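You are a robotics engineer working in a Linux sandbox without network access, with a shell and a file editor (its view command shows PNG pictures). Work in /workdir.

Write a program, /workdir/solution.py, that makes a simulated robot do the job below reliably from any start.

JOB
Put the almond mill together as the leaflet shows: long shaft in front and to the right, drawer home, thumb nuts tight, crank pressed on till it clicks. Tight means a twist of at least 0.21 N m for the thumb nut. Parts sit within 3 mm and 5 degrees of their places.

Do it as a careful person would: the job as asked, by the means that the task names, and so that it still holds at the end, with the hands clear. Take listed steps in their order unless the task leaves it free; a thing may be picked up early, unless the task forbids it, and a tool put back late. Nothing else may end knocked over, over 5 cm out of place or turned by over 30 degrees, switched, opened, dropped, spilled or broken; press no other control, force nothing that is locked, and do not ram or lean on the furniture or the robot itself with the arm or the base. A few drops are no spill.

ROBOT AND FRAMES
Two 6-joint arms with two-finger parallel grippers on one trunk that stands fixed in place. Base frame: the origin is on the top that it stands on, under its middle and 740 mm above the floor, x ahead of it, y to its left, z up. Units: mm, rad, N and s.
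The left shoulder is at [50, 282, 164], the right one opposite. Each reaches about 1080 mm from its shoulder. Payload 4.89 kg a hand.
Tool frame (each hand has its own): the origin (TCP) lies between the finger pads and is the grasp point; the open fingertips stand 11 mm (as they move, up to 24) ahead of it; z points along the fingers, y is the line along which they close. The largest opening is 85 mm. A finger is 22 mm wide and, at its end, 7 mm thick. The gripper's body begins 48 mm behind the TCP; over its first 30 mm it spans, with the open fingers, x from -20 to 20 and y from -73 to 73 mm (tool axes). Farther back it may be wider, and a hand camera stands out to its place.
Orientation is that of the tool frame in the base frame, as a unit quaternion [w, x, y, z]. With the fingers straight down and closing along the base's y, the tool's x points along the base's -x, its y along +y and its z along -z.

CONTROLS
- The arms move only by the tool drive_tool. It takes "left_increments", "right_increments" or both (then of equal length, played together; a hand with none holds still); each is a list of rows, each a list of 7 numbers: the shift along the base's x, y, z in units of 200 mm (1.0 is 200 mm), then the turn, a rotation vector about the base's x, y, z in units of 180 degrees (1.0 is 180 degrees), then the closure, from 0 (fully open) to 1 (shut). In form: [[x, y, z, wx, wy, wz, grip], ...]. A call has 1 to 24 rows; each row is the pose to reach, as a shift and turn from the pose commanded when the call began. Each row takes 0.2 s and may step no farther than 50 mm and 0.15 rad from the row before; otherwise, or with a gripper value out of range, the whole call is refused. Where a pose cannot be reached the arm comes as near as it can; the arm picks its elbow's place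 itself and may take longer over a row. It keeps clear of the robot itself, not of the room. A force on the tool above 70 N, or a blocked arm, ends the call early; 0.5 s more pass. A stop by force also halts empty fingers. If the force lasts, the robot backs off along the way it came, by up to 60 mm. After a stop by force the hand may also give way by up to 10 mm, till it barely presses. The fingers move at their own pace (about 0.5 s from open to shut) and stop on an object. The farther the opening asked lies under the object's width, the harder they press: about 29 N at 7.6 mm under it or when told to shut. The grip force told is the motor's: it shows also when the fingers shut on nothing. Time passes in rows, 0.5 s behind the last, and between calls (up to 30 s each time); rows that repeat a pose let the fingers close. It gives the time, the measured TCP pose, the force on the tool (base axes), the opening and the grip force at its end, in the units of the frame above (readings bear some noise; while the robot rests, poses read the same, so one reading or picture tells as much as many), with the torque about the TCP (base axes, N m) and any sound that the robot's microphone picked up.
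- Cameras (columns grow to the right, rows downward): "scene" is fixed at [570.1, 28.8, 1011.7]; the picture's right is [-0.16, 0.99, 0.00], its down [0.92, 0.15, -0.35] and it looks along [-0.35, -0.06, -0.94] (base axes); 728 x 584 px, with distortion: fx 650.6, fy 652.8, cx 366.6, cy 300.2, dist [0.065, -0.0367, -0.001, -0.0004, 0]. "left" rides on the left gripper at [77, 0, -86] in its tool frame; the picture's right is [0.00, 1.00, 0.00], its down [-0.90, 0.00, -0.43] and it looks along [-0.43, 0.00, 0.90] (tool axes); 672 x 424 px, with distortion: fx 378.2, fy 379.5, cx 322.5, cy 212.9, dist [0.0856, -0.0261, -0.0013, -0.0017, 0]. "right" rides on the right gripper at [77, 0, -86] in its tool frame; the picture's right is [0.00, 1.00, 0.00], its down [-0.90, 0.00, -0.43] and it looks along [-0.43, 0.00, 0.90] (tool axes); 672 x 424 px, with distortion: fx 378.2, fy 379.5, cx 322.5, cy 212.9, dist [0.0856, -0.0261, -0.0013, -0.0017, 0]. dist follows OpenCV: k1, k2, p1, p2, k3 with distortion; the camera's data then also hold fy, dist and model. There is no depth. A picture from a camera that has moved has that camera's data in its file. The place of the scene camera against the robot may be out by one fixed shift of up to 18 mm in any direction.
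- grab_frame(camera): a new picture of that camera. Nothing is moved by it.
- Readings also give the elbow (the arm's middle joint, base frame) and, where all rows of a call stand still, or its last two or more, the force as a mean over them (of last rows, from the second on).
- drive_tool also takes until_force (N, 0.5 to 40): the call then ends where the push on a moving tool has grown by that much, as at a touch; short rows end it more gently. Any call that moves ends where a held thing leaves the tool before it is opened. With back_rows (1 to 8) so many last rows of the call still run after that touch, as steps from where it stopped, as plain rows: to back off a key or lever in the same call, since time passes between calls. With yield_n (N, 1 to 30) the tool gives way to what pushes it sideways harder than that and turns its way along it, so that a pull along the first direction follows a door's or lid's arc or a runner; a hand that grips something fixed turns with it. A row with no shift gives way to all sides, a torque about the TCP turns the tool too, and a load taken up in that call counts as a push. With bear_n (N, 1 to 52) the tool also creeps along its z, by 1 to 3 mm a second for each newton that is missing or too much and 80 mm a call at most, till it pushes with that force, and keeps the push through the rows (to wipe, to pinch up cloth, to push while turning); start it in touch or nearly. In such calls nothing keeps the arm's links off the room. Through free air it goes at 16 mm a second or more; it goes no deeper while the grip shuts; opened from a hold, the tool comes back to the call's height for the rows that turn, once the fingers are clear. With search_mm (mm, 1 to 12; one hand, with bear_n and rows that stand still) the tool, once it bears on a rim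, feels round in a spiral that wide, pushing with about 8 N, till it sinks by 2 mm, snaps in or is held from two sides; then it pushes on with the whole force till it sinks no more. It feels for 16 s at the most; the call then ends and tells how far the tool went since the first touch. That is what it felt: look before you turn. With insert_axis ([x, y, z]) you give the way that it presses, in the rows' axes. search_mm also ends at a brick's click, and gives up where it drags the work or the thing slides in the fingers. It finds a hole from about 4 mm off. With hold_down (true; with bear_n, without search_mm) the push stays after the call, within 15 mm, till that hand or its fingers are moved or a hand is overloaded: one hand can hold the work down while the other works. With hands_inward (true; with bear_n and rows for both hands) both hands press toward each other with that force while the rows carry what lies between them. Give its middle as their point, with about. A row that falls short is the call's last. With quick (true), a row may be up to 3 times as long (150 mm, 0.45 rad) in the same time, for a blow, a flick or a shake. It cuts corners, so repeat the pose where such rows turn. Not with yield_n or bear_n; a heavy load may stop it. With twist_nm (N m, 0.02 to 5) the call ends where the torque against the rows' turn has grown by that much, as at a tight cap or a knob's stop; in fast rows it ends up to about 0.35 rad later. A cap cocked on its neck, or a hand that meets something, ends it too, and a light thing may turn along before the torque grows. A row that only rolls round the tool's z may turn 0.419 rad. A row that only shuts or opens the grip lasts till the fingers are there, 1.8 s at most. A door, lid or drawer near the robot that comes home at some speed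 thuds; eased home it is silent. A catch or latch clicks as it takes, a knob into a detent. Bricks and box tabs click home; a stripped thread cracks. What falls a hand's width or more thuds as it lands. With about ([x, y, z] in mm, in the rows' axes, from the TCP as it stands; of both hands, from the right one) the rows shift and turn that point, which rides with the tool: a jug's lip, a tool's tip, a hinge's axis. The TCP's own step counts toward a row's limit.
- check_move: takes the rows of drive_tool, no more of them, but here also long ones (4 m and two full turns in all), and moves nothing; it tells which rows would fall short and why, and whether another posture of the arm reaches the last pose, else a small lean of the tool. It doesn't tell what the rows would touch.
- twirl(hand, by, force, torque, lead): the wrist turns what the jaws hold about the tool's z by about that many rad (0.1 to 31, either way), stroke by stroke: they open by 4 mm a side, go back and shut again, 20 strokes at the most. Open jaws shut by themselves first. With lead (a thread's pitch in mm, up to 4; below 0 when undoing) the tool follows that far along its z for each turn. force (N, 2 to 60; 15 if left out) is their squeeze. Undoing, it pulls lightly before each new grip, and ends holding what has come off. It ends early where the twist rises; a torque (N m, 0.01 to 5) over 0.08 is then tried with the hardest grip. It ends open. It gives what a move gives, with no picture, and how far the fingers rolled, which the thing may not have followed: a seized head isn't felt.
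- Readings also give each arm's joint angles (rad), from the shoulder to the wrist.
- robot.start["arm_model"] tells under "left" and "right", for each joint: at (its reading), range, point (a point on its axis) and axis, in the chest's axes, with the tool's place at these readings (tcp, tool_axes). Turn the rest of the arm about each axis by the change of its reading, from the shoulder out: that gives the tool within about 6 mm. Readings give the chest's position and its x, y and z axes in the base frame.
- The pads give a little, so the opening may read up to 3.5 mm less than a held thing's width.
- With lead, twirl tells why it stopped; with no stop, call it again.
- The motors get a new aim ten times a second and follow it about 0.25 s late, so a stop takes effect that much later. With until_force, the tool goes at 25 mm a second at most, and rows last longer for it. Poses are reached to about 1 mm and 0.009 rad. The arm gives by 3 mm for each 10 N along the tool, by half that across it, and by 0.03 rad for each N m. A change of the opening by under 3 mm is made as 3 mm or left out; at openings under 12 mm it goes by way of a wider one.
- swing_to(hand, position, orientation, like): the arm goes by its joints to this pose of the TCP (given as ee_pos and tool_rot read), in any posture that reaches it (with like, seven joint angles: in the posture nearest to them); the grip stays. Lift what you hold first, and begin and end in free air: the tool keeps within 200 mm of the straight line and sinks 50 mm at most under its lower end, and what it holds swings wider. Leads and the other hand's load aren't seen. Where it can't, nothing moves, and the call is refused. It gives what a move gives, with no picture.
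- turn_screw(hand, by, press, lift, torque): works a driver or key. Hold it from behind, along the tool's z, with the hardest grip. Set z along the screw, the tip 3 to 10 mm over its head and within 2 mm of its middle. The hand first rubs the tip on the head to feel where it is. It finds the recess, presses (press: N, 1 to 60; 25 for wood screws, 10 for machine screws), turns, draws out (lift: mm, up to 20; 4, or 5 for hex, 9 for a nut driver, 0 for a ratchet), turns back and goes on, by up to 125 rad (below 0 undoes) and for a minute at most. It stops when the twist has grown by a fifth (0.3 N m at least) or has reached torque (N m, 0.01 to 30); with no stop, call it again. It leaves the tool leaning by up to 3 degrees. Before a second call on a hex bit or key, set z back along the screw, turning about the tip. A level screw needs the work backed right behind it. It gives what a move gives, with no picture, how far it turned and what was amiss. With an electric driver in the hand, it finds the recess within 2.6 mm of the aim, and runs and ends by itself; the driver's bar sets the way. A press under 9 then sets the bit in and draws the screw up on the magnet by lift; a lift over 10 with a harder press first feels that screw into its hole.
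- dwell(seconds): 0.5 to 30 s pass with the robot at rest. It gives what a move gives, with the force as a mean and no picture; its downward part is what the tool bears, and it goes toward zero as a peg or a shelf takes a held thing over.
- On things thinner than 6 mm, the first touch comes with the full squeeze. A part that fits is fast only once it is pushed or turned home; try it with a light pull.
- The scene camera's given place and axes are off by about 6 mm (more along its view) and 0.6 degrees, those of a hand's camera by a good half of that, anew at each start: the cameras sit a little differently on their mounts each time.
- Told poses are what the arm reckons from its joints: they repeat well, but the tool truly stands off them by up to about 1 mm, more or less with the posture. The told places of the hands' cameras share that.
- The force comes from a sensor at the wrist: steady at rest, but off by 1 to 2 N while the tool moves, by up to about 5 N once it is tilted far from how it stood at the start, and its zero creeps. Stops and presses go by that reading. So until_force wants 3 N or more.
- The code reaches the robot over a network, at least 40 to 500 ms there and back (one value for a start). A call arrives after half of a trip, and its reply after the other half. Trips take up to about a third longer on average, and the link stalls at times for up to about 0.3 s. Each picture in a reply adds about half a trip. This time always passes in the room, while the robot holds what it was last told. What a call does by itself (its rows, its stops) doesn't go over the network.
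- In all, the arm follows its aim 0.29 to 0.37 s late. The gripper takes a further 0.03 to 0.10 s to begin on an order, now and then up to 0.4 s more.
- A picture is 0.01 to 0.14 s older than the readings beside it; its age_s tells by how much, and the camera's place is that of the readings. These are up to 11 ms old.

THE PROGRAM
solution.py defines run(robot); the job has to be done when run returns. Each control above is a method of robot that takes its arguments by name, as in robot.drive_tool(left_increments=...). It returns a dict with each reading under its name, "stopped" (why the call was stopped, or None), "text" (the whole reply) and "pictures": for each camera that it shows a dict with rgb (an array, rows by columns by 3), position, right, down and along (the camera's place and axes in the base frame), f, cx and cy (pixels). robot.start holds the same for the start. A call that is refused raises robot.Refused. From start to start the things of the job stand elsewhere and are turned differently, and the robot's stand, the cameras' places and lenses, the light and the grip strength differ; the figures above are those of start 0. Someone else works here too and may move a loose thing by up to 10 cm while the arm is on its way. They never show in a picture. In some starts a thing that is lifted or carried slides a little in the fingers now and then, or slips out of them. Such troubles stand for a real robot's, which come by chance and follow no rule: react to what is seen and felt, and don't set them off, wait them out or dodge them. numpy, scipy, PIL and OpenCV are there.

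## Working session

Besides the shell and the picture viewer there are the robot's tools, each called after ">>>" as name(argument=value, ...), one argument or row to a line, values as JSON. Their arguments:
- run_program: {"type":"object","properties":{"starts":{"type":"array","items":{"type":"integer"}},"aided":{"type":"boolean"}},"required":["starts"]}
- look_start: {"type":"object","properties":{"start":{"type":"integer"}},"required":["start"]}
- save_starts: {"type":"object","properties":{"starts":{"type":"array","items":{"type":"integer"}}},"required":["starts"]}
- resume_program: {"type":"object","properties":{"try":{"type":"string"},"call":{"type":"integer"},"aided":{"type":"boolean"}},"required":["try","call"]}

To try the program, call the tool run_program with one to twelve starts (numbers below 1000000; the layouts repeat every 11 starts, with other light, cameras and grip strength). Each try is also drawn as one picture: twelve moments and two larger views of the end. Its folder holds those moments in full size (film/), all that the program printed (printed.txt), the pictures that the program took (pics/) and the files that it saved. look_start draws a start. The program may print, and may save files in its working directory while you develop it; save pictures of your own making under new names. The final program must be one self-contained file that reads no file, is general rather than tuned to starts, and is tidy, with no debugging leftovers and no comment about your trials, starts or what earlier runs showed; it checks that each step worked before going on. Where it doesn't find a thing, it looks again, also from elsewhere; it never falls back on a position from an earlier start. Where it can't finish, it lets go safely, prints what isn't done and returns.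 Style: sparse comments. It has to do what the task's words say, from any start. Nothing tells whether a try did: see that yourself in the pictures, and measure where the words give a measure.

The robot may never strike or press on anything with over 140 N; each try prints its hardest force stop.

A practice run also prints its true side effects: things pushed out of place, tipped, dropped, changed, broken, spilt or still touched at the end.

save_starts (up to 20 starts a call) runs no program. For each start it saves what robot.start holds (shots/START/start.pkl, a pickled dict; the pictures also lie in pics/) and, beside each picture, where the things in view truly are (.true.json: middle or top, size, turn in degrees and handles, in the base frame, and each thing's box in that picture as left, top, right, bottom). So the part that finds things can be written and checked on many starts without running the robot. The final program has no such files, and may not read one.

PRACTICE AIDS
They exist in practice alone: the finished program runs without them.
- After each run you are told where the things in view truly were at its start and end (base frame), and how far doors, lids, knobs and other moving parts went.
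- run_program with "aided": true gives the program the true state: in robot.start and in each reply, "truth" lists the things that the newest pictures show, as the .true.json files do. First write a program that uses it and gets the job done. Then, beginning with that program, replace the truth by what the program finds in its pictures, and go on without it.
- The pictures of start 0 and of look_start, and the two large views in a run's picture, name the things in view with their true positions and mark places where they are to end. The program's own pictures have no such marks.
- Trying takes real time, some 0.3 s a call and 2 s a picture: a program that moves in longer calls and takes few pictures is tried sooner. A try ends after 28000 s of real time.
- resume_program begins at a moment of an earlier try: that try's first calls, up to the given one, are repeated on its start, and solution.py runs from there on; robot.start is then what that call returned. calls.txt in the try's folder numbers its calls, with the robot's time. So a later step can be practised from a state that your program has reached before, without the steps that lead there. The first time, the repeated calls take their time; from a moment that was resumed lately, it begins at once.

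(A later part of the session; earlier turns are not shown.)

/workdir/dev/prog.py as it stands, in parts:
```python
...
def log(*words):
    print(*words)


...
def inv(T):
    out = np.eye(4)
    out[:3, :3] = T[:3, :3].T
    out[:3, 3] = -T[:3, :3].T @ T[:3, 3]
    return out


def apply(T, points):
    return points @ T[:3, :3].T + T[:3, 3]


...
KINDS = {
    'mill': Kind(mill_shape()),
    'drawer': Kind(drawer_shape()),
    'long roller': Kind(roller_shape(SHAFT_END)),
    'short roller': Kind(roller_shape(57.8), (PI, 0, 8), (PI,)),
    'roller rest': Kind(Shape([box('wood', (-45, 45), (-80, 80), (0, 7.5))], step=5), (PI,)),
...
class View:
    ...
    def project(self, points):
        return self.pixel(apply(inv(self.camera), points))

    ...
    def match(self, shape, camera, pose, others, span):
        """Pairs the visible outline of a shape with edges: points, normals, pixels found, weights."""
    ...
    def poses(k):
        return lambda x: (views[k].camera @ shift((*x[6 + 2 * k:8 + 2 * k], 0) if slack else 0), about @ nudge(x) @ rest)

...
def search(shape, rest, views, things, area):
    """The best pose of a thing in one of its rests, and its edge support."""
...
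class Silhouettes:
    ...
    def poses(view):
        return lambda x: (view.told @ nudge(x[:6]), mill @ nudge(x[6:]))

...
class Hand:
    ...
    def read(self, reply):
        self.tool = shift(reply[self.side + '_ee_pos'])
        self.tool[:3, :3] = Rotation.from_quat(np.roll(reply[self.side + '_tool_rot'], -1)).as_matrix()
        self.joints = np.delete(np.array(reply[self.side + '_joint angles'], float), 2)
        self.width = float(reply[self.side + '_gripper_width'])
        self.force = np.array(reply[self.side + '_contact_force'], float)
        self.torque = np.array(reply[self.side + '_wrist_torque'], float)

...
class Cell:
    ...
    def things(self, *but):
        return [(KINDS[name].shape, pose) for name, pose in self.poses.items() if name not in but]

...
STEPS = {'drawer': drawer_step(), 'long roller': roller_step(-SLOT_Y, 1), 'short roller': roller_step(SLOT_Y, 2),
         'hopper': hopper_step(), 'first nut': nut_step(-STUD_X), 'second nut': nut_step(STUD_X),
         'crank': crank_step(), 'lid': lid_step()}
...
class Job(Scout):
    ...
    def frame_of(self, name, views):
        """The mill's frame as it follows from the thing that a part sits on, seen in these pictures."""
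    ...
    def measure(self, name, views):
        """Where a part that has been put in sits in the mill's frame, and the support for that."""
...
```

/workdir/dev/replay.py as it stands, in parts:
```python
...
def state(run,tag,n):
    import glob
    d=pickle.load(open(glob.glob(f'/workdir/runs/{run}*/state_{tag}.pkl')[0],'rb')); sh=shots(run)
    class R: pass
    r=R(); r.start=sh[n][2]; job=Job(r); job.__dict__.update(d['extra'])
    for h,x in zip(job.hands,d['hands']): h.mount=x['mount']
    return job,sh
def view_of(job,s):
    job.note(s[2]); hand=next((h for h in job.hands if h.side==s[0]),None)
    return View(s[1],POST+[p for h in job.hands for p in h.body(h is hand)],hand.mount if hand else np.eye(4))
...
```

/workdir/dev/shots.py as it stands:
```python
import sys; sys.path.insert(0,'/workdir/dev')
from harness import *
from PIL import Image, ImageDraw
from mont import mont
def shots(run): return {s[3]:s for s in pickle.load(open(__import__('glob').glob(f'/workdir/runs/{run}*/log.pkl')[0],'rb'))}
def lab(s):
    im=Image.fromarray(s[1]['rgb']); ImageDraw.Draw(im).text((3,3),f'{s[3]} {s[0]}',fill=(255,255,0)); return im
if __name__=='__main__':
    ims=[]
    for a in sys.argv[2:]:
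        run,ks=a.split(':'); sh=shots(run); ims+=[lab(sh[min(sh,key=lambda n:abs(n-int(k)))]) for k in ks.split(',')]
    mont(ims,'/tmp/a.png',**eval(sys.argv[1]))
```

```bash
cd /workdir && for d in runs/046_start*; do echo "== $d"; grep -h -B1 -A0 'choose\|== state .*nut' $d/log.txt >/dev/null; python3 - <<EOF
import re
L=open('$d/log.txt').read().split('\n')
pulls=[];cur=[]
for l in L:
    m=re.search(r'pull (-?[\d.]+)',l)
    if m: cur.append(float(m.group(1)))
    elif cur: pulls.append(max(cur)); cur=[]
print('pulls',pulls, 'strokes',sum('stroke' in l for l in L))
print([l.strip()[:60] for l in L if ' seat ' in l and float(re.search(r'short (-?[\d.]+) ',l.split('seat',1)[1].replace('short roller','sr')).group(1))>2.0])
print([l.strip()[:40]+' '+l.strip()[-50:] for l in L if 'press' in l][-1:], 'feel', sum('search' in l and 'extra' in l for l in L), [l.strip() for l in L if 'route' in l or 'step clear' in l or 'lift aside' in l])
EOF
done
```

```text
== runs/046_start56
pulls [0.33, 0.03, 0.05, 0.03, 0.02, 0.05, 0.04, 0.05, 0.03, 0.3] strokes 46
['134 seat hopper short 6.1 [-1.67 -1.47  6.08] [ 1.3 -0.8 -1.']
['538   press 7.5 23.8 1.4 [ -2.4 -25.6    4 [ -2.4 -25.6   6.7] [-0.31  0.21 -0.08] 5.7 snap'] feel 0 ['515 route [10, 7]']
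== runs/046_start57
pulls [0.3, 0.05, 0.03, 0.04, 0.04, 0.06, 0.02, 0.03, 0.05, 0.02, 0.02, 0.35] strokes 48
[]
['562   press 4.5 12.7 1.8 [ -0.9 -14.4  - 8 [ -0.9 -14.4  -0.2] [ 0.02 -0.12 -0.2 ] 5.7 snap'] feel 0 ['547 lift aside [ 0. 30.  0.]', '579 lift aside [ 15.   -25.98   0.  ]']
== runs/046_start58
pulls [0.31, 0.35] strokes 40
['438 seat lid short 2.6 [ 0.14 -0.97  2.57] [-0.8 -0.1  1.2]']
['415   press 6.0 16.5 1.6 [ 0.3 18.5  0.5 6.5 1.6 [ 0.3 18.5  0.5] [0.22 0.06 0.04] 5.7 snap'] feel 0 []
== runs/046_start59
pulls [0.29, 0.32] strokes 42
[]
['420   press 6.0 17.2 1.4 [  2.5 -19.9    4 [  2.5 -19.9   4.4] [-0.23  0.12 -0.06] 5.7 snap'] feel 0 ['437 lift aside [-15.   -25.98   0.  ]']
== runs/046_start60
pulls [0.33, 0.36, 0.32, 0.41, 0.37, 0.32, 0.41, 0.34, 0.41, 0.34, 0.34, 0.36, 0.28] strokes 52
['738 seat lid short 3.0 [0.26 1.61 3.  ] [ 2.1 -0.2  0.3]']
['709   press 7.5 28.2 1.3 [ -1.  -30.      1.3 [ -1.  -30.    7.3] [0.35 0.11 0.13] 5.7 snap'] feel 0 []
== runs/046_start61
pulls [0.32, 0.04, 0.05, 0.03, 0.05, 0.05, 0.03, 0.28] strokes 45
[]
['569   press 6.0 14.9 2.0 [ -1.8 -17.5    0 [ -1.8 -17.5   1. ] [-0.22  0.08  0.17] 5.5 snap'] feel 0 ['533 lift aside [ 0. 30.  0.]']
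== runs/046_start62
pulls [0.33, 0.32] strokes 40
[]
['414   press 7.5 13.6 3.7 [  1.9 -14.3  - 7 [  1.9 -14.3  -0.8] [-0.13  0.1  -0.01] 5.7 snap'] feel 0 []
== runs/046_start63
pulls [0.32, 0.03, 0.07, 0.04, 0.23, 0.34] strokes 44
['47 seat drawer short 2.8 [0.09 0.36 2.87] [-0.5  0.   0.9]']
['499   press 7.5 20.5 1.6 [  0.6 -20.5    6 [  0.6 -20.5   6.3] [-0.35  0.02 -0.18] 5.5 snap'] feel 0 []
== runs/046_start64
pulls [0.33, 0.39] strokes 40
[]
['417   press 6.0 17.8 1.5 [  1.7 -20.     5 [  1.7 -20.    6.1] [-0.14 -0.07 -0.08] 5.6 snap'] feel 0 ['433 lift aside [ 15.   -25.98   0.  ]']
== runs/046_start65
pulls [0.34, 0.34] strokes 40
[]
['407   press 6.0 17.7 1.7 [  0.9 -19.1    7 [  0.9 -19.1   1.7] [-0.16 -0.02 -0.16] 5.6 snap'] feel 0 []
== runs/046_start66
pulls [0.37, 0.38, 0.35, 0.35, 0.34] strokes 43
[]
['494   press 6.0 16.3 1.8 [-0.7 17.1 -0.1  1.8 [-0.7 17.1 -0.1] [ 0.43 -0.31  0.  ] 5.5 snap'] feel 0 []
```

```bash
cd /workdir && sed -n '/== state first_nut/,/== state second_nut/p' runs/046_start57/log.txt | grep -v ' pull ' | cut -c1-150 | head -70; cat shots/0/pics/*scene*.true.json | head -c 1500; ls runs | head -50 | tr '\n' ' '
```

```text
 275 == state first_nut call 275 t 548.3
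 275 plan second nut right [330. 310. 330.] room 5.0 lean 30 30
 279 glance second nut 41.7 [-1.25 -0.25  0.88] 0.0 0.8
 283 glance second nut 27.9 [-0.54  0.76  0.3 ] 0.0 0.75
 287   held [-0.23 -0.66  0.03] [-0.06  0.79  0.07] 0.75 0.83
 287   mill [-0.46 -0.77  0.09] 0.81
 289   held [ 0.07 -0.05  0.28] [-0.05  0.32  0.03] 0.83 0.84
 289   mill [-0.61 -0.66  0.11] 0.81
 292 seat second nut short 1.8 [-1.75 -0.31  1.73] [ 3.2 -3.8  1.9]
 294 choose right 2.3600581835322885
 297   mill [-0.87 -0.13  0.26] 0.83
 303   stroke False 27.6 0.01 [ 7.  -2.5  0.7] [-0.36 -1.97 -0.04]
 307   stroke False 27.9 0.04 [ 3.5 -3.5  0.6] [-0.16 -1.57  0.46]
 311   stroke False 27.3 0.0 [-0.3 -0.9  0.9] [ 0.24 -0.87  0.16]
 315   stroke False 27.6 0.0 [ 0.  -0.8  0.5] [ 0.14 -1.27  0.56]
 319   stroke False 27.6 0.01 [-0.5 -0.9  0.7] [ 0.14 -1.07  0.16]
 323   stroke False 27.3 0.02 [-0.2 -0.2  0.7] [ 0.34 -0.87  0.46]
 327   stroke False 27.9 0.02 [-0.3 -0.7  0.8] [ 0.24 -1.27  0.26]
 331   [331] drive_tool stopped: stopped in row 5 (right hand): the torque grew by the amount asked; the commanded pose is now the measured one
 331   stroke True 27.3 0.02 [-0.7 -0.7  0.9] [-0.16 -0.87  0.56]
 346   stroke False 27.6 0.0 [-0.6 -1.1  0.9] [-0.26 -0.97  0.86]
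 350   [350] drive_tool stopped: stopped in row 5 (right hand): the torque grew by the amount asked; the commanded pose is now the measured one
 350   stroke True 27.3 -0.02 [-0.8 -0.8  1.2] [ 0.24 -1.17  1.06]
 365   stroke False 27.9 0.0 [-0.9 -0.8  0.5] [ 0.14 -1.07  1.16]
 369   [369] drive_tool stopped: stopped in row 5 (right hand): the torque grew by the amount asked; the commanded pose is now the measured one
 369   stroke True 27.9 -0.01 [-0.8 -1.3  0.9] [ 0.24 -1.07  1.26]
 384   stroke False 27.3 0.0 [-0.9 -0.6  0.8] [ 0.44 -0.97  1.36]
 388   [388] drive_tool stopped: stopped in row 5 (right hand): the torque grew by the amount asked; the commanded pose is now the measured one
 388   stroke True 27.3 -0.05 [-1.2 -1.2  0.9] [ 0.74 -0.77  1.16]
 403   stroke False 27.9 0.0 [-0.8 -0.4  0.5] [ 0.44 -0.97  1.36]
 407   [407] drive_tool stopped: stopped in row 5 (right hand): the torque grew by the amount asked; the commanded pose is now the measured one
 407   stroke True 27.3 -0.02 [-0.8 -1.3  0.8] [ 0.94 -0.77  1.46]
 422   stroke False 27.9 0.0 [-0.9 -0.7  0.7] [ 0.44 -0.87  1.86]
 426   [426] drive_tool stopped: stopped in row 5 (right hand): the torque grew by the amount asked; the commanded pose is now the measured one
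 426   stroke True 27.9 -0.03 [-0.9 -1.3  1.3] [ 0.44 -1.27  2.06]
 441   stroke False 27.3 0.0 [-0.8 -0.6  0.5] [ 0.54 -0.97  1.96]
 445   [445] drive_tool stopped: stopped in row 5 (right hand): the torque grew by the amount asked; the commanded pose is now the measured one
 445   stroke True 27.3 0.02 [ 0.  -1.3  0.4] [ 0.74 -0.87  1.96]
 460   stroke False 27.9 0.0 [-0.3 -0.7  0.4] [ 0.54 -0.87  2.16]
 464   [464] drive_tool stopped: stopped in row 5 (right hand): the torque grew by the amount asked; the commanded pose is now the measured one
 464   stroke True 27.6 -0.04 [-1.  -1.7  1.1] [ 1.04 -0.37  1.86]
 479   stroke False 27.6 0.0 [1.2 2.6 0.2] [ 0.24 -0.87  1.56]
 483   [483] drive_tool stopped: stopped in row 5 (right hand): the torque grew by the amount asked; the commanded pose is now the measured one
 483   stroke True 27.9 -0.03 [-0.6 -1.5  1.2] [ 0.74 -0.87  1.76]
 498   stroke False 27.6 0.0 [-0.9 -1.1  1.4] [ 0.84 -0.67  1.96]
 502   [502] drive_tool stopped: stopped in row 5 (right hand): the torque grew by the amount asked; the commanded pose is now the measured one
 502   stroke True 27.3 -0.02 [-0.1 -1.5  0.7] [ 1.04 -0.47  2.16]
 517   stroke False 27.9 0.0 [-0.5 -0.8  0.3] [ 0.54 -0.47  2.26]
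 521   [521] drive_tool stopped: stopped in row 3 (right hand): the torque grew by the amount asked; the commanded pose is now the measured one
 521   stroke True 27.9 -0.07 [-0.6 -1.   1.4] [ 0.54 -0.47  2.06]
 535   mill [-0.88 -0.09  0.44] 0.85
 537   mill [-0.11  0.64 -0.08] 0.84
 539   mill [-0.55 -0.62 -0.16] 0.76
 539 check second nut [ 0.79 -0.15  1.17] [-1.36 -3.53 -0.  ] 0.86
 539 == state second_nut call 539 t 925.4
{"time_s": 0.0, "things": [{"name": "flour drawer", "centre": [267.0, -94.0, 21.0], "size": [82.0, 124.0, 42.0], "yaw": 100.0, "tilt": 0, "foot_top_z": [0.0, 42.0], "box": [297, 287, 352, 368]}, {"name": "short shaft roller", "centre": [34.0, 247.0, 30.0], "size": [44.0, 44.0, 116.0], "yaw": 153.0, "tilt": 90, "foot_top_z": [8.0, 52.0], "box": [520, 204, 584, 245]}, {"name": "long shaft roller", "centre": [119.0, 228.0, 30.0], "size": [44.0, 44.0, 162.0], "yaw": 167.0, "tilt": 90, "foot_top_z": [8.0, 52.0], "box": [493, 241, 582, 299]}, {"name": "mill hopper", "centre": [61.0, -168.0, 28.0], "size": [162.0, 90.0, 56.0], "yaw": 105.0, "tilt": 0, "foot_top_z": [0.0, 56.0], "box": [256, 172, 353, 234]}, {"name": "hopper lid", "centre": [314.0, -273.0, 17.0], "size": [60.0, 94.0, 34.0], "yaw": 142.0, "tilt": 0, "foot_top_z": [0.0, 34.0], "box": [175, 311, 242, 377]}, {"name": "thumb nut", "centre": [320.0, 62.0, 9.0], "size": [28.0, 28.0, 17.0], "yaw": 126.0, "tilt": 0, "foot_top_z": [0.0, 17.0], "box": [409, 368, 428, 387]}, {"name": "thumb nut", "centre": [285.0, 195.0, 9.0], "size": [28.0, 28.0, 17.0], "yaw": 103.0, "tilt": 0, "foot_top_z": [0.0, 17.0], "box": [497, 359, 516, 378]}, {"name": "mill crank", "centre": [259.0, 302.0, 9.0], "size": [78.0, 18.0, 60.0], "yaw": -179.0, "tilt": 90, "foot_top_z": [0.0, 18.0], "box": [554, 339, 598, 388]}]}002_start1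 003_start8 004_start0 005_start0 006_start0 007_start0 007_start1 007_start10 007_start2 007_start3 007_start4 007_start5 007_start6 007_start7 007_start8 007_start9 008_start4 009_start0 009_start1 009_start2 009_start4 009_start7 010_start0 010_start2 010_start7 010_start8 011_start8 012_start8 013_start8 014_start8 015_start8 016_start8 017_start8 018_start0 018_start4 019_start0 019_start4 020_start0 020_start3 020_start4 020_start5 021_start4 022_start4 023_start4 024_start4 025_start0 026_start22 026_start23 026_start24 026_start25 
```

```bash
cd /workdir && grep -h ' check ' runs/046_start66/log.txt | cut -c1-110; cat runs/046_start64/printed.txt | head; ls runs/046_start64 | head -30
```

```text
  79 check drawer [-0.78 -1.08  0.21] [-0.22 -0.41  0.38] 0.81
 101 check long roller [-0.35 -0.19 -0.23] [0.   0.07 0.56] 0.8
 125 check short roller [-0.7   0.05  0.66] [-0.   -0.45  0.1 ] 0.81
 151 check hopper [ 0.52 -0.09  0.9 ] [ 0.08 -0.03 -0.05] 0.8
 275 check first nut [ 1.36 -0.26  2.39] [-1.05 -5.03 -0.  ] 0.77
 278 check first nut [ 1.46 -0.39  2.34] [-1.44 -5.46  0.  ] 0.8
 300 check first nut [ 1.26 -0.41  2.55] [-1.07 -4.82 -0.  ] 0.77
 303 check first nut [ 1.26 -0.63  2.21] [-1.45 -5.32  0.  ] 0.77
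 325 check first nut [ 1.27 -0.37  2.39] [-0.97 -4.91 -0.  ] 0.77
 328 check first nut [ 1.41 -0.44  2.3 ] [-1.4  -5.47  0.  ] 0.82
 351 check first nut [ 1.21 -0.32  1.55] [-0.61 -6.15 -0.  ] 0.76
 473 check second nut [ 1.03 -0.11  0.49] [-1.13 -4.26 -0.  ] 0.82
 502 check crank [ 0.11  0.12 -1.15] [-118.41    0.12    0.85] 0.69
 526 check lid [-0.23 -0.02 -0.27] [ 0.23 -0.3   0.03] 0.7
The almond mill is together.
calls.txt
film
film.png
log.pkl
log.txt
pics
printed.txt
solution.py
state_crank.pkl
state_drawer.pkl
state_first_nut.pkl
state_hopper.pkl
state_lid.pkl
state_long_roller.pkl
state_second_nut.pkl
state_short_roller.pkl
state_survey.pkl
```

```bash
cd /workdir && cat src/c_arm.py | sed -n 60,137p; cat dev/replay.py | head -60
```

```text
    bend = np.arccos(np.clip(s * (c * z[1] - n * z[0]), -1, 1))
    pitch = np.arctan2(-c * z[0] - n * z[1], -z[2])
    neck = np.array([c * np.cos(pitch), n * np.cos(pitch), -np.sin(pitch)])
    u, v = out - WRIST * np.cos(pitch), w[2] + WRIST * np.sin(pitch)
    cosine = (u * u + v * v - UPPER_ARM ** 2 - FOREARM ** 2) / (2 * UPPER_ARM * FOREARM)
    if abs(cosine) > 1:
        return None
    elbow = np.arccos(cosine)
    lift = np.arctan2(u, v) - np.arctan2(FOREARM * np.sin(elbow), UPPER_ARM + FOREARM * cosine)
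    roll = s * np.arctan2(tool[:3, 1] @ neck, -tool[:3, 0] @ neck)
    q = np.array([s * pan, lift, elbow, (lift + elbow - pitch - JOINT_LOW[3]) % (2 * PI) + JOINT_LOW[3], bend, roll])
    return q if within_range(q) else None


def within_range(q):
    return np.all(q > JOINT_LOW + 0.03) and np.all(q < JOINT_HIGH - 0.03) and 0.3 < q[4] < PI - 0.3


def fingertip(width):
    """How far the fingertips stand ahead of the TCP; they advance as they close."""
    return 11.3 + 0.94 * (np.sqrt(57.15 ** 2 - (width / 2 - 5) ** 2) - 43.1)


def pads(width):
    tip = fingertip(width)
    face = ((11, tip - 37.3), (11, tip - 3.2), (8, tip))
    return [Hull('robot', [(k * x, s * (width / 2 + y), z) for k in (-1, 1) for x, z in face for y in (0, 6.4)]) for s in (-1, 1)]


OPEN_PADS = Shape(pads(OPEN + 0.8), step=2)


class Gripper:
    """The fingers, their linkage and the camera at one opening, in the tool frame."""
    made = {}

    def __init__(self, width):
        tip, half = fingertip(width), width / 2
        solids = pads(width)
        for s in (-1, 1):
            def profile(*points):
                return [(s * (half + y), tip + z) for y, z in points]
            knuckle = (s * (62 + 0.08 * width), -62 - 0.3 * width)
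            solids += [slab('robot', (-7.6, 7.6), profile((6, -7), (11, -7), (12.8, -12), (12.8, -37), (1, -37))),
                       slab('robot', (-7.6, 7.6), profile((1, -37), (14, -37), (26, -47), (1, -52))),
                       slab('robot', (-13.5, 13.5), profile((22, -45), (28, -46), (32, -52)) + [knuckle, (s * 30, -90)]),
                       slab('robot', (-19.5, 19.5), profile((2, -41), (13, -41), (15, -48)) + [(s * 19, -82), (s * 6, -82)])]
        self.fingers = Shape(solids)
        self.whole = Shape(solids + [
            Rod('robot', -142 * Z, -68 * Z, 38), box('robot', (-20, 20), (-38, 38), (-70, -52)),
            box('robot', (-54, -30), (-19, 19), (-150, -82)), Rod('robot', (35, 0, -140), (80, 0, -100), 8),
            Hull('robot', apply(CAMERA, np.array(list(product((-15, 15), (-15, 15), (-27, 3))), float)))])
        self.points = self.whole.skin(10)

    @classmethod
    def at(cls, width):
        key = int(round(min(max(width, 0), OPEN)))
        if key not in cls.made:
            cls.made[key] = cls(float(key))
        return cls.made[key]


def link_distance(link, points):
    a, b, radius = link
    d = (b - a)[:, None]
    share = np.clip(((points - a[:, None]) * d).sum(-1) / (d * d).sum(-1), 0, 1)
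    return norm(points - a[:, None] - share[..., None] * d, axis=-1) - radius


def link_balls(arm):
    points, radii = [], []
    for a, b, radius in arm:
        n = int(norm(b[0] - a[0]) / radius) + 2
        points.append(a[:, None] + np.linspace(0, 1, n)[:, None] * (b - a)[:, None])
        radii += [radius] * n
    return np.concatenate(points, 1), np.array(radii)


import sys; sys.path.insert(0,'/workdir/dev')
from shots import *
def state(run,tag,n):
    import glob
    d=pickle.load(open(glob.glob(f'/workdir/runs/{run}*/state_{tag}.pkl')[0],'rb')); sh=shots(run)
    class R: pass
    r=R(); r.start=sh[n][2]; job=Job(r); job.__dict__.update(d['extra'])
    for h,x in zip(job.hands,d['hands']): h.mount=x['mount']
    return job,sh
def view_of(job,s):
    job.note(s[2]); hand=next((h for h in job.hands if h.side==s[0]),None)
    return View(s[1],POST+[p for h in job.hands for p in h.body(h is hand)],hand.mount if hand else np.eye(4))
def nearest(job,hand,q,pts,but=()):
    arm,T=links(hand.side,q); out=[]; named=[(n,KINDS[n].shape,p) for n,p in job.poses.items() if n not in but]+[(f'post{i}',*p) for i,p in enumerate(POST)]+[('kerb',*k) for k in KERBS]
    for k,l in enumerate(arm[3:],3):
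        b,r=link_balls([l]); out+=[((s.distance(apply(inv(p),b[0]))-r).min(),f'link{k}',n) for n,s,p in named]
    P=apply(T[0],pts)
    for n,s,p in named:
        D=s.distance(apply(inv(p),P)); out.append((D.min(),f'tool{pts[D.argmin()].round()}',n))
    w,wr=link_balls(arm[6:])
    out+=[(link_distance(l,P[None]).min()-22,'tool',f'own{k}') for k,l in enumerate(arm[:6])]+[((link_distance(l,w)-wr).min()-33,'wrist',f'own{k}') for k,l in enumerate(arm[:3])]
    return [(round(float(d),1),a,b) for d,a,b in sorted(out)[:3]]
```

```bash
cd /workdir && cat src/d_vision.py | sed -n 1,240p
```

```text
# ---------------------------------------------------------------- vision

CELL = 3.0
AREA = ((-60, 420), (-400, 400))
ALIKE = {stuff: group for group in (('red',), ('wood', 'brass'), ('steel', 'stone', 'black', 'paper')) for stuff in group}


def ramp(value, low, high):
    return np.clip((value - low) / (high - low), 0, 1)


def lookup(image, pixels, how=cv2.INTER_LINEAR, border=cv2.BORDER_CONSTANT):
    pixels = pixels.astype(np.float32)
    return cv2.remap(image, pixels[..., 0], pixels[..., 1], how, borderMode=border)


class View:
    """One picture, its camera, and the parts of the robot that may block it."""

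    def __init__(self, picture, blockers, mount=np.eye(4)):
        self.rgb = np.asarray(picture['rgb'])
        self.focal = np.array([picture['f'], picture.get('fy', picture['f'])])
        self.centre = np.array([picture['cx'], picture['cy']])
        self.lens = np.array(picture.get('dist', np.zeros(5)), float)
        self.told = frame(picture['position'], picture['right'], picture['down'], picture['along'])
        self.camera = self.told @ mount
        self.blockers = [(s, pose) for s, pose in blockers if s.distance(apply(inv(pose), self.told[None, :3, 3]))[0] > 10]
        self.smooth = cv2.GaussianBlur(self.rgb.astype(np.float32), (0, 0), 0.7)
        g = np.log(self.smooth + 20)
        self.tones = np.dstack([g.mean(2), 2 * (g[..., 0] - g[..., 2]), 2 * (g[..., 0] - g[..., 1])])
        self.stuff = None

    def pixel(self, points):
        """Pixels of points given in the camera's frame."""
        xy = np.clip(points[..., :2] / np.maximum(points[..., 2:], 1), -2, 2)
        x, y = xy[..., 0], xy[..., 1]
        r = np.minimum(x * x + y * y, 2)
        k1, k2, p1, p2, k3 = self.lens
        d = 1 + r * (k1 + r * (k2 + r * k3))
        bent = [x * d + 2 * p1 * x * y + p2 * (r + 2 * x * x), y * d + p1 * (r + 2 * y * y) + 2 * p2 * x * y]
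        return np.stack(bent, -1) * self.focal + self.centre

    def project(self, points):
        return self.pixel(apply(inv(self.camera), points))

    def inside(self, pixels):
        return np.all((pixels > 3) & (pixels < np.array(self.rgb.shape[1::-1]) - 4), axis=-1)

    def cover(self, things, stuffs=None):
        """A mask of the pixels that these things cover, or their solids of some stuffs."""
        mask = np.zeros(self.rgb.shape[:2], np.uint8)
        for shape, pose in things:
            corners = apply(inv(self.camera) @ pose, shape.corners)
            pixels, first = self.pixel(corners).round().astype(np.int32), 0
            for solid in shape.solids:
                own = slice(first, first + len(solid.corners))
                ahead, first = pixels[own][corners[own, 2] > 15], own.stop
                if len(ahead) > 2 and (stuffs is None or solid.stuff in stuffs):
                    cv2.fillConvexPoly(mask, cv2.convexHull(ahead), 1)
        return mask

    def unblocked(self, things):
        return 1 - cv2.dilate(self.cover(self.blockers + things), np.ones((3, 3), np.uint8)).astype(np.float32)

    def stuffs(self):
        """How much each pixel looks like each material, judged against the colour of the table."""
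        if self.stuff is None:
            g = np.log(self.smooth + 6)
            spots = self.project(np.array(list(product(range(-20, 360, 8), range(-400, 400, 8), [0])), float))
            u, v = spots[self.inside(spots)].astype(int).T
            table = g[v, u][self.unblocked([])[v, u] > 0]
            table = table if len(table) > 20 else g.reshape(-1, 3)
            blue = table[:, 2] - table[:, 0]
            g = g - np.median(table[blue >= np.percentile(blue, 65)], axis=0)
            light, warm, yellow = g.mean(2), g[..., 0] - g[..., 2], g[..., 1] - g[..., 2]
            grain = np.sqrt(cv2.GaussianBlur((light - cv2.GaussianBlur(light, (0, 0), 2)) ** 2, (0, 0), 2.5))
            red = ramp(warm - 2 * np.maximum(yellow, 0.12), 0.05, 0.25)
            grey = ramp(warm, 0.04, 0.12) * ramp(warm, 0.5, 0.35)
            self.stuff = {'red': red,
                          'wood': ramp(yellow, 0.24, 0.36) * ramp(yellow, 0.95, 0.7) * (1 - red),
                          'brass': ramp(yellow, 0.55, 0.8),
                          'steel': grey * ramp(light, -1.3, -0.8),
                          'stone': grey * ramp(grain, 0.03, 0.055),
                          'black': ramp(warm, 0.5, 0.35) * ramp(light, -0.45, -0.8),
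                          'paper': ramp(warm, 0.1, 0.2) * ramp(yellow, 0.35, 0.25) * ramp(light, -0.7, -0.3)}
        return self.stuff

    def edges_near(self, pixels, normals, span):
        """Offset along each normal, and strength, of the likeliest edge within span pixels."""
        steps = np.arange(-span - 1, span + 1.01, 0.5)
        line = pixels[:, None] + steps[:, None] * normals[:, None]
        along = normals[:, None, ::-1] * (1, -1)
        profile = np.mean([lookup(self.tones, line + k * along, cv2.INTER_CUBIC, cv2.BORDER_REPLICATE)
                           for k in (-1.5, 0, 1.5)], axis=0)
        slope = norm(profile[:, 2:] - profile[:, :-2], axis=2)
        before, here, after, steps = slope[:, :-2], slope[:, 1:-1], slope[:, 2:], steps[2:-2]
        peak = (here >= before) & (here > after)
        best = np.arange(len(pixels)), np.argmax(peak * np.sqrt(here) * np.exp(-(steps / span) ** 2), axis=1)
        fine = 0.25 * (before - after)[best] / np.minimum((before - 2 * here + after)[best], -1e-6)
        return (steps[best[1]] + fine) * peak[best], (here * peak)[best]

    def snap(self, pixels, normals, weight, span):
        """The shift of up to span pixels that lays an outline best on the picture's edges."""
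        shifts = np.array(list(product(np.arange(-span, span + 1), repeat=2)))
        some = slice(None, None, len(pixels) // 150 + 1)
        spots, normals = pixels[some, None] + shifts, normals[some, None]
        slope = norm(lookup(self.tones, spots + normals) - lookup(self.tones, spots - normals), axis=2)
        score = weight[some] @ (slope / (slope + 0.15))
        return shifts[np.argmax(score * np.exp(-0.1 * (shifts ** 2).sum(1) / span ** 2))]

    def shows(self, shape, pose, things):
        match = self.match(shape, self.camera, pose, self.blockers + things, 2)
        return match is not None and len(match[0]) > 24

    def match(self, shape, camera, pose, others, span):
        """Pairs the visible outline of a shape with edges: points, normals, pixels found, weights."""
        eye = apply(inv(pose), camera[:3, 3])
        points, along = shape.outline(eye)
        seen = inv(camera) @ pose
        keep = self.inside(self.pixel(apply(seen, points))) & (apply(seen, points)[:, 2] > 20)
        points, along = points[keep], along[keep]
        keep = ~shape.hides(eye, points)
        for other, where in others:
            T = inv(where) @ pose
            keep[keep] = ~other.hides(apply(T, eye), apply(T, points[keep]), slack=-1.0)
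        points, along = points[keep], along[keep]
        if len(points) < 8:
            return None
        pixels = self.pixel(apply(seen, points))
        tangents = self.pixel(apply(seen, points + 0.1 * along)) - pixels
        normals = unit(tangents)[:, ::-1] * (-1, 1)
        length = norm(tangents, axis=1)
        weight = ramp(length, 0, 0.5 * length.max())
        if span > 4:
            pixels = pixels + self.snap(pixels, normals, weight, span)
        offset, strength = self.edges_near(pixels, normals, min(span, 4))
        return points, normals, pixels + offset[:, None] * normals, weight * ramp(strength, 0.015, 0.1)


def align(sights, spread, spans=(9, 5, 3, 2), start=None):
    """Fits parameters x, each within about its spread of 0, so that shapes lie on the pictures' edges.

    A sight is (view, shape, poses, others), where poses(x) gives the poses of camera and shape.
    Returns x and, for each sight, how many outline points are in view and how many lie on an edge.
    """
    spread = np.array(spread, float)
    x = np.zeros(len(spread)) if start is None else np.array(start, float)
    for span in spans:
        found = [view.match(shape, *poses(x), others, span) for view, shape, poses, others in sights]
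        if not any(found):
            return x, np.zeros((len(sights), 2))

        def misses(x):
            out = []
            for (view, _, poses, _), m in zip(sights, found):
                if m:
                    camera, pose = poses(x)
                    out.append(((view.pixel(apply(inv(camera) @ pose, m[0])) - m[2]) * m[1]).sum(1))
            return np.concatenate(out)

        weight = np.concatenate([m[3] * min(1, 80 / len(m[3])) for m in found if m])
        miss = misses(x)
        slope = np.array([(misses(x + 1e-3 * step) - miss) * 1e3 for step in np.diag(spread)]).T
        change = np.zeros(len(x))
        for _ in range(10):
            w = weight / (1 + ((miss + slope @ change) / (0.25 * span)) ** 2)
            change = -np.linalg.solve(slope.T @ (slope * w[:, None]) + np.eye(len(x)), slope.T @ (w * miss) + x / spread)
        x = x + change * spread
    close = np.abs(miss + slope @ change) < 1.0
    counts, at = [], 0
    for m in found:
        n = len(m[3]) if m else 0
        counts.append((n, (close[at:at + n] * ramp(m[3], 0, 0.4)).sum() if m else 0))
        at += n
    return x, np.array(counts, float)


SLACK = 0.6
RESTING, TUMBLED = (15, 15, 0.01, 1e-4, 1e-4, 0.3), (6, 6, 6, 0.3, 0.3, 0.3)


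def fit(shape, guess, views, things, spread=RESTING, spans=(9, 5, 3, 2), axes=np.eye(4), slack=0.0, pivot=None):
    """Refines a pose, with its spread given along the axes of some frame; each camera may be off by some slack.

    Returns the pose and the share of its visible outline that lies on edges.
    """
    about = axes.copy()
    about[:3, 3] = apply(guess, shape.middle) if pivot is None else pivot
    rest = inv(about) @ guess

    def poses(k):
        return lambda x: (views[k].camera @ shift((*x[6 + 2 * k:8 + 2 * k], 0) if slack else 0), about @ nudge(x) @ rest)

    sights = [(view, shape, poses(k), view.blockers + things) for k, view in enumerate(views)]
    x, counts = align(sights, np.r_[spread, [slack] * (2 * len(views) if slack else 0)], spans)
    return about @ nudge(x) @ rest, counts[:, 1].sum() / (counts[:, 0].sum() + 8)


def follow(shape, pose, pinch, view, things, before):
    """A held part's pose and its support, which was higher before if the part has slid or swung about the pinch."""
    def moved(move, spread=(3, 0.4, 3, 0.02, 0.08, 0.02), spans=(18, 9, 5, 3, 2, 2)):
        new, support = fit(shape, pinch @ move @ inv(pinch) @ pose, [view], things, spread, spans, pinch, pivot=pinch[:3, 3])
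        return support - np.dot(gap(pinch, new @ inv(pose) @ pinch), (0.015, 0.2)), new, support

    best = moved(np.eye(4), (0.5, 0.5, 0.5, 0.01, 0.02, 0.01), (5, 3, 2, 2))
    slides = [shift(far * pinch[2, :3] * (-1, 0, -1)) for far in range(0, 12, 3)]
    swings = [turn(angle * Y) for angle in np.radians(range(-70, 71, 10))]
    for share, moves in ((0.9, slides), (0.8, swings)):
        if best[2] < share * before:
            best = max([best, *map(moved, moves)], key=lambda f: f[0])
    return best[1:]


def colour_search(rest, views, things, area, count):
    """The likeliest poses of a thing in one of its rests by its colours alone, with their scores."""
    extent = norm(rest.around, axis=1).max()
    cell = CELL * (3 if extent > 200 else 1)
    pad = int(extent / cell) + 3
    xs, ys = (np.arange(low - pad * cell, high + pad * cell, cell) for low, high in area)
    grid = np.stack(np.meshgrid(xs, ys, [0], indexing='ij'), -1)[:, :, 0]
    masks = [v.unblocked(things) for v in views]
    stacks = [np.dstack([m * v.stuffs()[s] for s in rest.faces] + [m]) for v, m in zip(views, masks)]
    planes = {}

    def plane(height):
        level = round(height / (2 * cell))
        if level not in planes:
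            total = sum(lookup(s, v.project(grid + level * 2 * cell * Z)) for v, s in zip(views, stacks))
            planes[level] = np.moveaxis(total[..., :-1] / (total[..., -1:] + 0.3), -1, 0).copy()
        return planes[level]

    def mean(points, channel, yaw):
        total = 0
        for x, y, z in apply(turn(yaw * Z), points):
            i, j = pad + round(x / cell), pad + round(y / cell)
            total = total + plane(z)[channel, i:i + len(xs) - 2 * pad, j:j + len(ys) - 2 * pad]
        return total / len(points)

    def rate(yaw):
        main, *others = (mean(points, channel, yaw) for channel, points in enumerate(rest.faces.values()))
```

```bash
cd /workdir && cat > /tmp/n.py <<'EOF'
import sys; sys.path.insert(0,'/workdir/dev')
from replay import *
import cv2
run,tag,name=sys.argv[1],sys.argv[2],sys.argv[3]; lo,hi=int(sys.argv[4]),int(sys.argv[5])
import glob
sh=shots(run); ks=[n for n in sh if lo<=n<=hi]
job,sh=state(run,tag,ks[0]); prog.log=lambda *a: None
job.poses[name]=job.poses['mill']@STEPS[name].home
views=[]
for n in ks:
    v=view_of(job,sh[n]); v.camera=job.poses['mill']@inv(job.frame_of(name,[v]))@v.camera; views.append(v)
pose,s=job.measure(name,views); print(ks,(pose-STEPS[name].home)[:3,3],s)
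out=[]
for v in views:
    row=[]
    for P in (None,job.poses[name],job.poses['mill']@pose):
        c=v.project(apply(job.poses[name],KINDS[name].shape.middle)[None])[0]; R=36; K=6
        x0,y0=int(c[0]-R),int(c[1]-R)
        M=np.array([[K,0,-K*x0+K/2-.5],[0,K,-K*y0+K/2-.5]],float)
        im=cv2.warpAffine(v.rgb,M,(2*R*K,2*R*K),flags=cv2.INTER_CUBIC)
        if P is not None:
            m=v.match(KINDS[name].shape,v.camera,P,v.blockers+job.things(name),2)
            if m:
                px=v.project(apply(P,m[0]))
                for p in px: cv2.circle(im,tuple(int(a) for a in (M@np.r_[p,1])),1,(0,255,0),-1)
        row.append(im)
    out.append(np.concatenate(row,1))
cv2.imwrite('/tmp/a.png',np.concatenate(out[:4],0)[...,::-1])
EOF
OMP_NUM_THREADS=1 timeout 300 python3 /tmp/n.py 046_start66 first_nut 'first nut' 270 276
```

```text
[270, 273, 275] [ 1.36 -0.26  2.39] 0.7705882352941177
```

View /tmp/a.png

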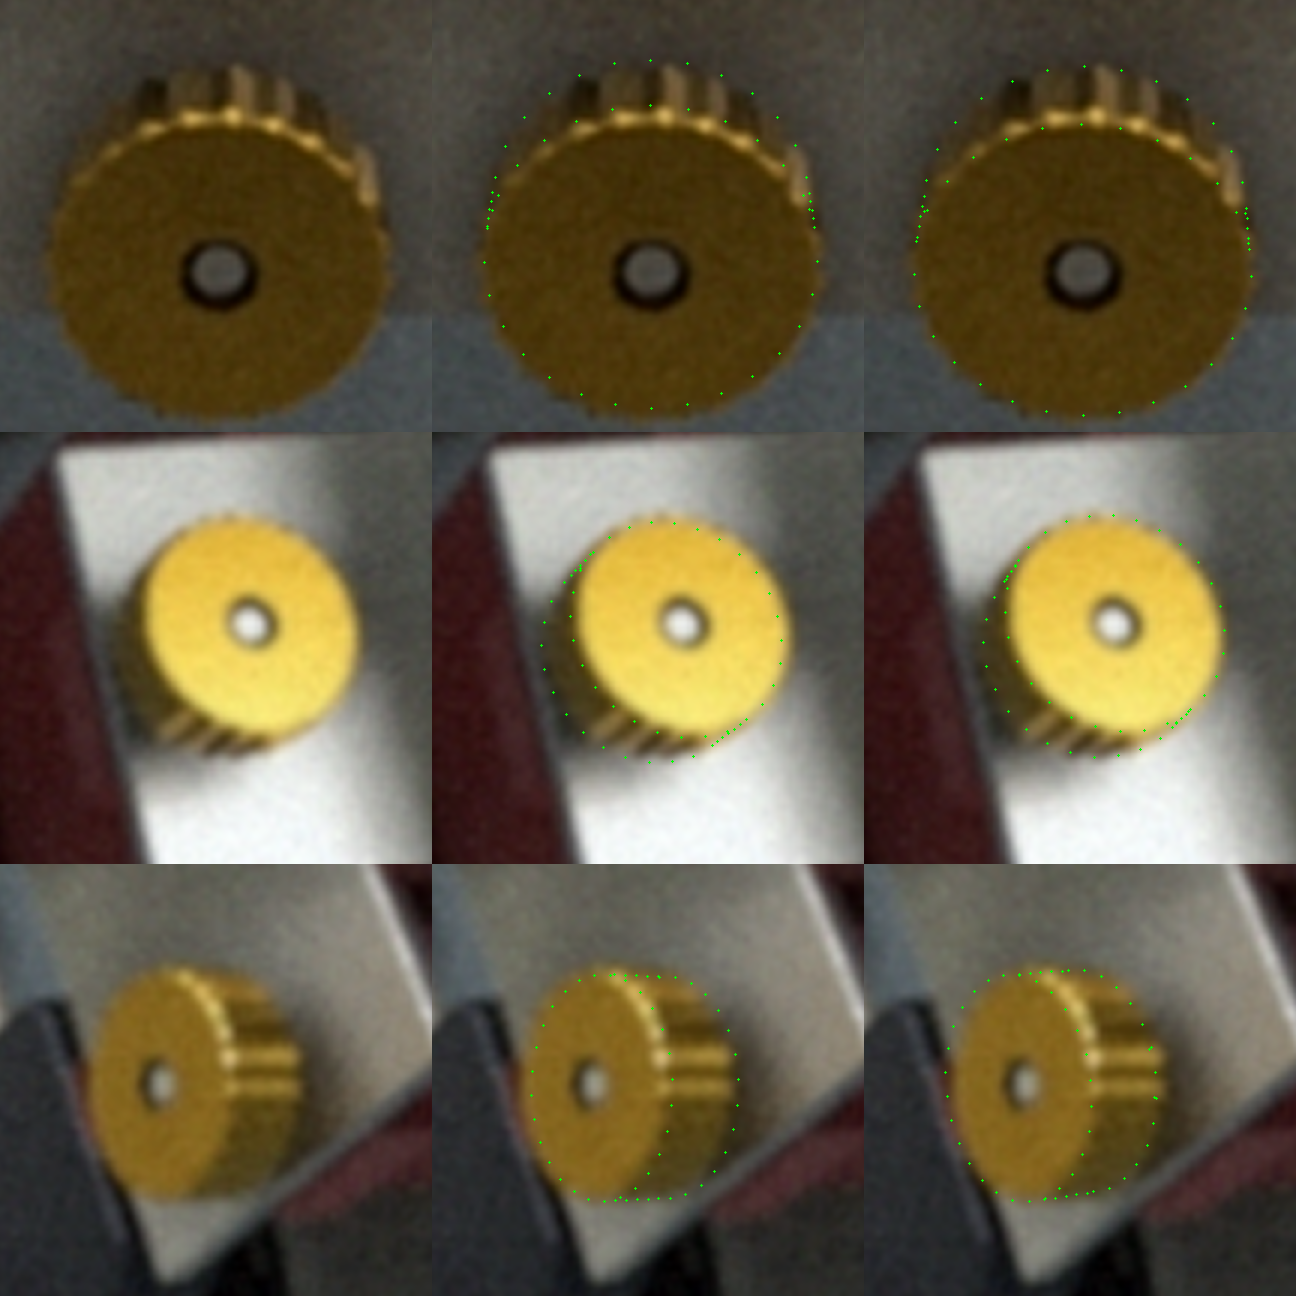

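```bash
cd /workdir && for n in 'first nut' 'second nut' hopper lid drawer 'long roller' 'short roller' crank; do echo "$n: $(grep -h " seat $n short" runs/04[46]_start*/log.txt | sed "s/.*seat $n short \([-0-9.]*\) .*/\1/" | tr '\n' ' ')"; done; sed -n '/== state long_roller/,/== state hopper/p' runs/046_start56/log.txt | cut -c1-170 | tail -22
```

```text
first nut: 0.1 1.6 -0.3 1.3 -0.2 1.0 -1.7 1.2 0.8 -1.3 0.5 -0.0 1.9 -0.1 1.9 0.1 1.7 0.9 1.1 0.4 0.8 -0.5 
second nut: -0.2 0.7 -4.0 0.1 1.3 0.4 0.9 1.2 -0.1 1.8 0.3 -0.5 1.8 1.4 0.4 0.7 -0.2 1.6 1.5 1.3 1.1 0.2 
hopper: 1.0 0.9 1.1 0.7 1.2 1.2 0.8 0.9 1.1 1.8 1.2 6.1 0.7 1.2 1.1 0.6 0.5 1.1 1.4 1.0 0.7 0.9 1.1 
lid: 1.0 -1.6 1.8 0.0 -0.5 -2.2 -0.5 -1.4 -0.6 2.7 -1.3 -2.2 2.6 -1.0 3.0 -2.1 -1.3 -1.8 -1.3 -1.9 1.8 
drawer: -0.2 0.8 0.4 0.4 0.4 1.4 1.4 1.4 0.9 1.2 0.5 -0.3 0.0 0.9 -0.0 1.2 1.5 0.9 2.8 1.4 0.3 0.8 
long roller: 0.3 -0.4 -0.5 -0.6 -0.6 -0.9 -0.3 -0.3 -0.9 -1.0 -0.3 0.4 0.1 -0.2 -0.2 -0.1 -0.4 -0.5 0.5 -0.7 -0.8 -0.4 
short roller: -0.1 0.0 -0.4 -0.3 0.0 -0.0 -0.6 -0.1 -0.1 -0.1 0.1 -0.4 -0.3 0.2 -0.1 -0.2 0.2 -0.4 -0.1 -0.3 -0.2 0.7 
crank: 1.0 0.9 -0.5 0.0 0.3 0.3 0.5 -0.1 1.0 0.7 0.7 1.1 -0.4 0.9 0.2 0.1 0.7 -0.5 0.5 0.4 0.2 
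 118 check short roller [-0.13 -0.03 -0.1 ] [-0.   -0.8   0.73] 0.83
 118 == state short_roller call 118 t 311.0
 118 plan hopper left [ 330. -310.  330.] room 5.0 lean 0 0
 122 glance hopper 70.5 [-0.58  0.58  0.52] 0.0 0.75
 126 glance hopper 55.9 [-1.41 -0.48 -0.04] 0.2 0.71
 129   held [-1.8   0.54  2.78] [-0.31  0.29  0.05] 0.71 0.77
 129   mill [ 0.32 -0.12 -0.08] 0.73
 131   held [0.05 0.18 0.14] [ 0.05 -0.04  0.08] 0.77 0.77
 131   mill [ 0.46 -0.06  0.03] 0.75
 134   [134] drive_tool stopped: stopped in row 2 (left hand): it sank and bears again, or is held from two sides; the commanded pose is now the measured one
 134   [134] extra {'the left tool went since the first touch': [-2.9, 2.1, 0.2]}
 134 seat hopper short 6.1 [-1.67 -1.47  6.08] [ 1.3 -0.8 -1.8]
 136   held [ 0.36 -0.22  5.21] [ 0.07 -0.06  0.1 ] 0.77 0.74
 136   mill [ 0.48  0.32 -0.01] 0.72
 138   held [-0.38  0.45 -0.12] [-0.16  0.02 -0.03] 0.74 0.74
 138   mill [ 0.27 -0.16 -0.01] 0.76
 141 seat hopper short 0.7 [-0.04 -0.13  0.66] [ 0.   0.5 -1.7]
 144   mill [ 0.49  0.13 -0.08] 0.76
 146   mill [ 0.66  0.2  -0.07] 0.69
 148   mill [-1.28  0.81 -0.19] 0.83
 148 check hopper [0.36 0.17 0.89] [ 0.13 -0.13 -0.07] 0.79
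 148 == state hopper call 148 t 383.3
```

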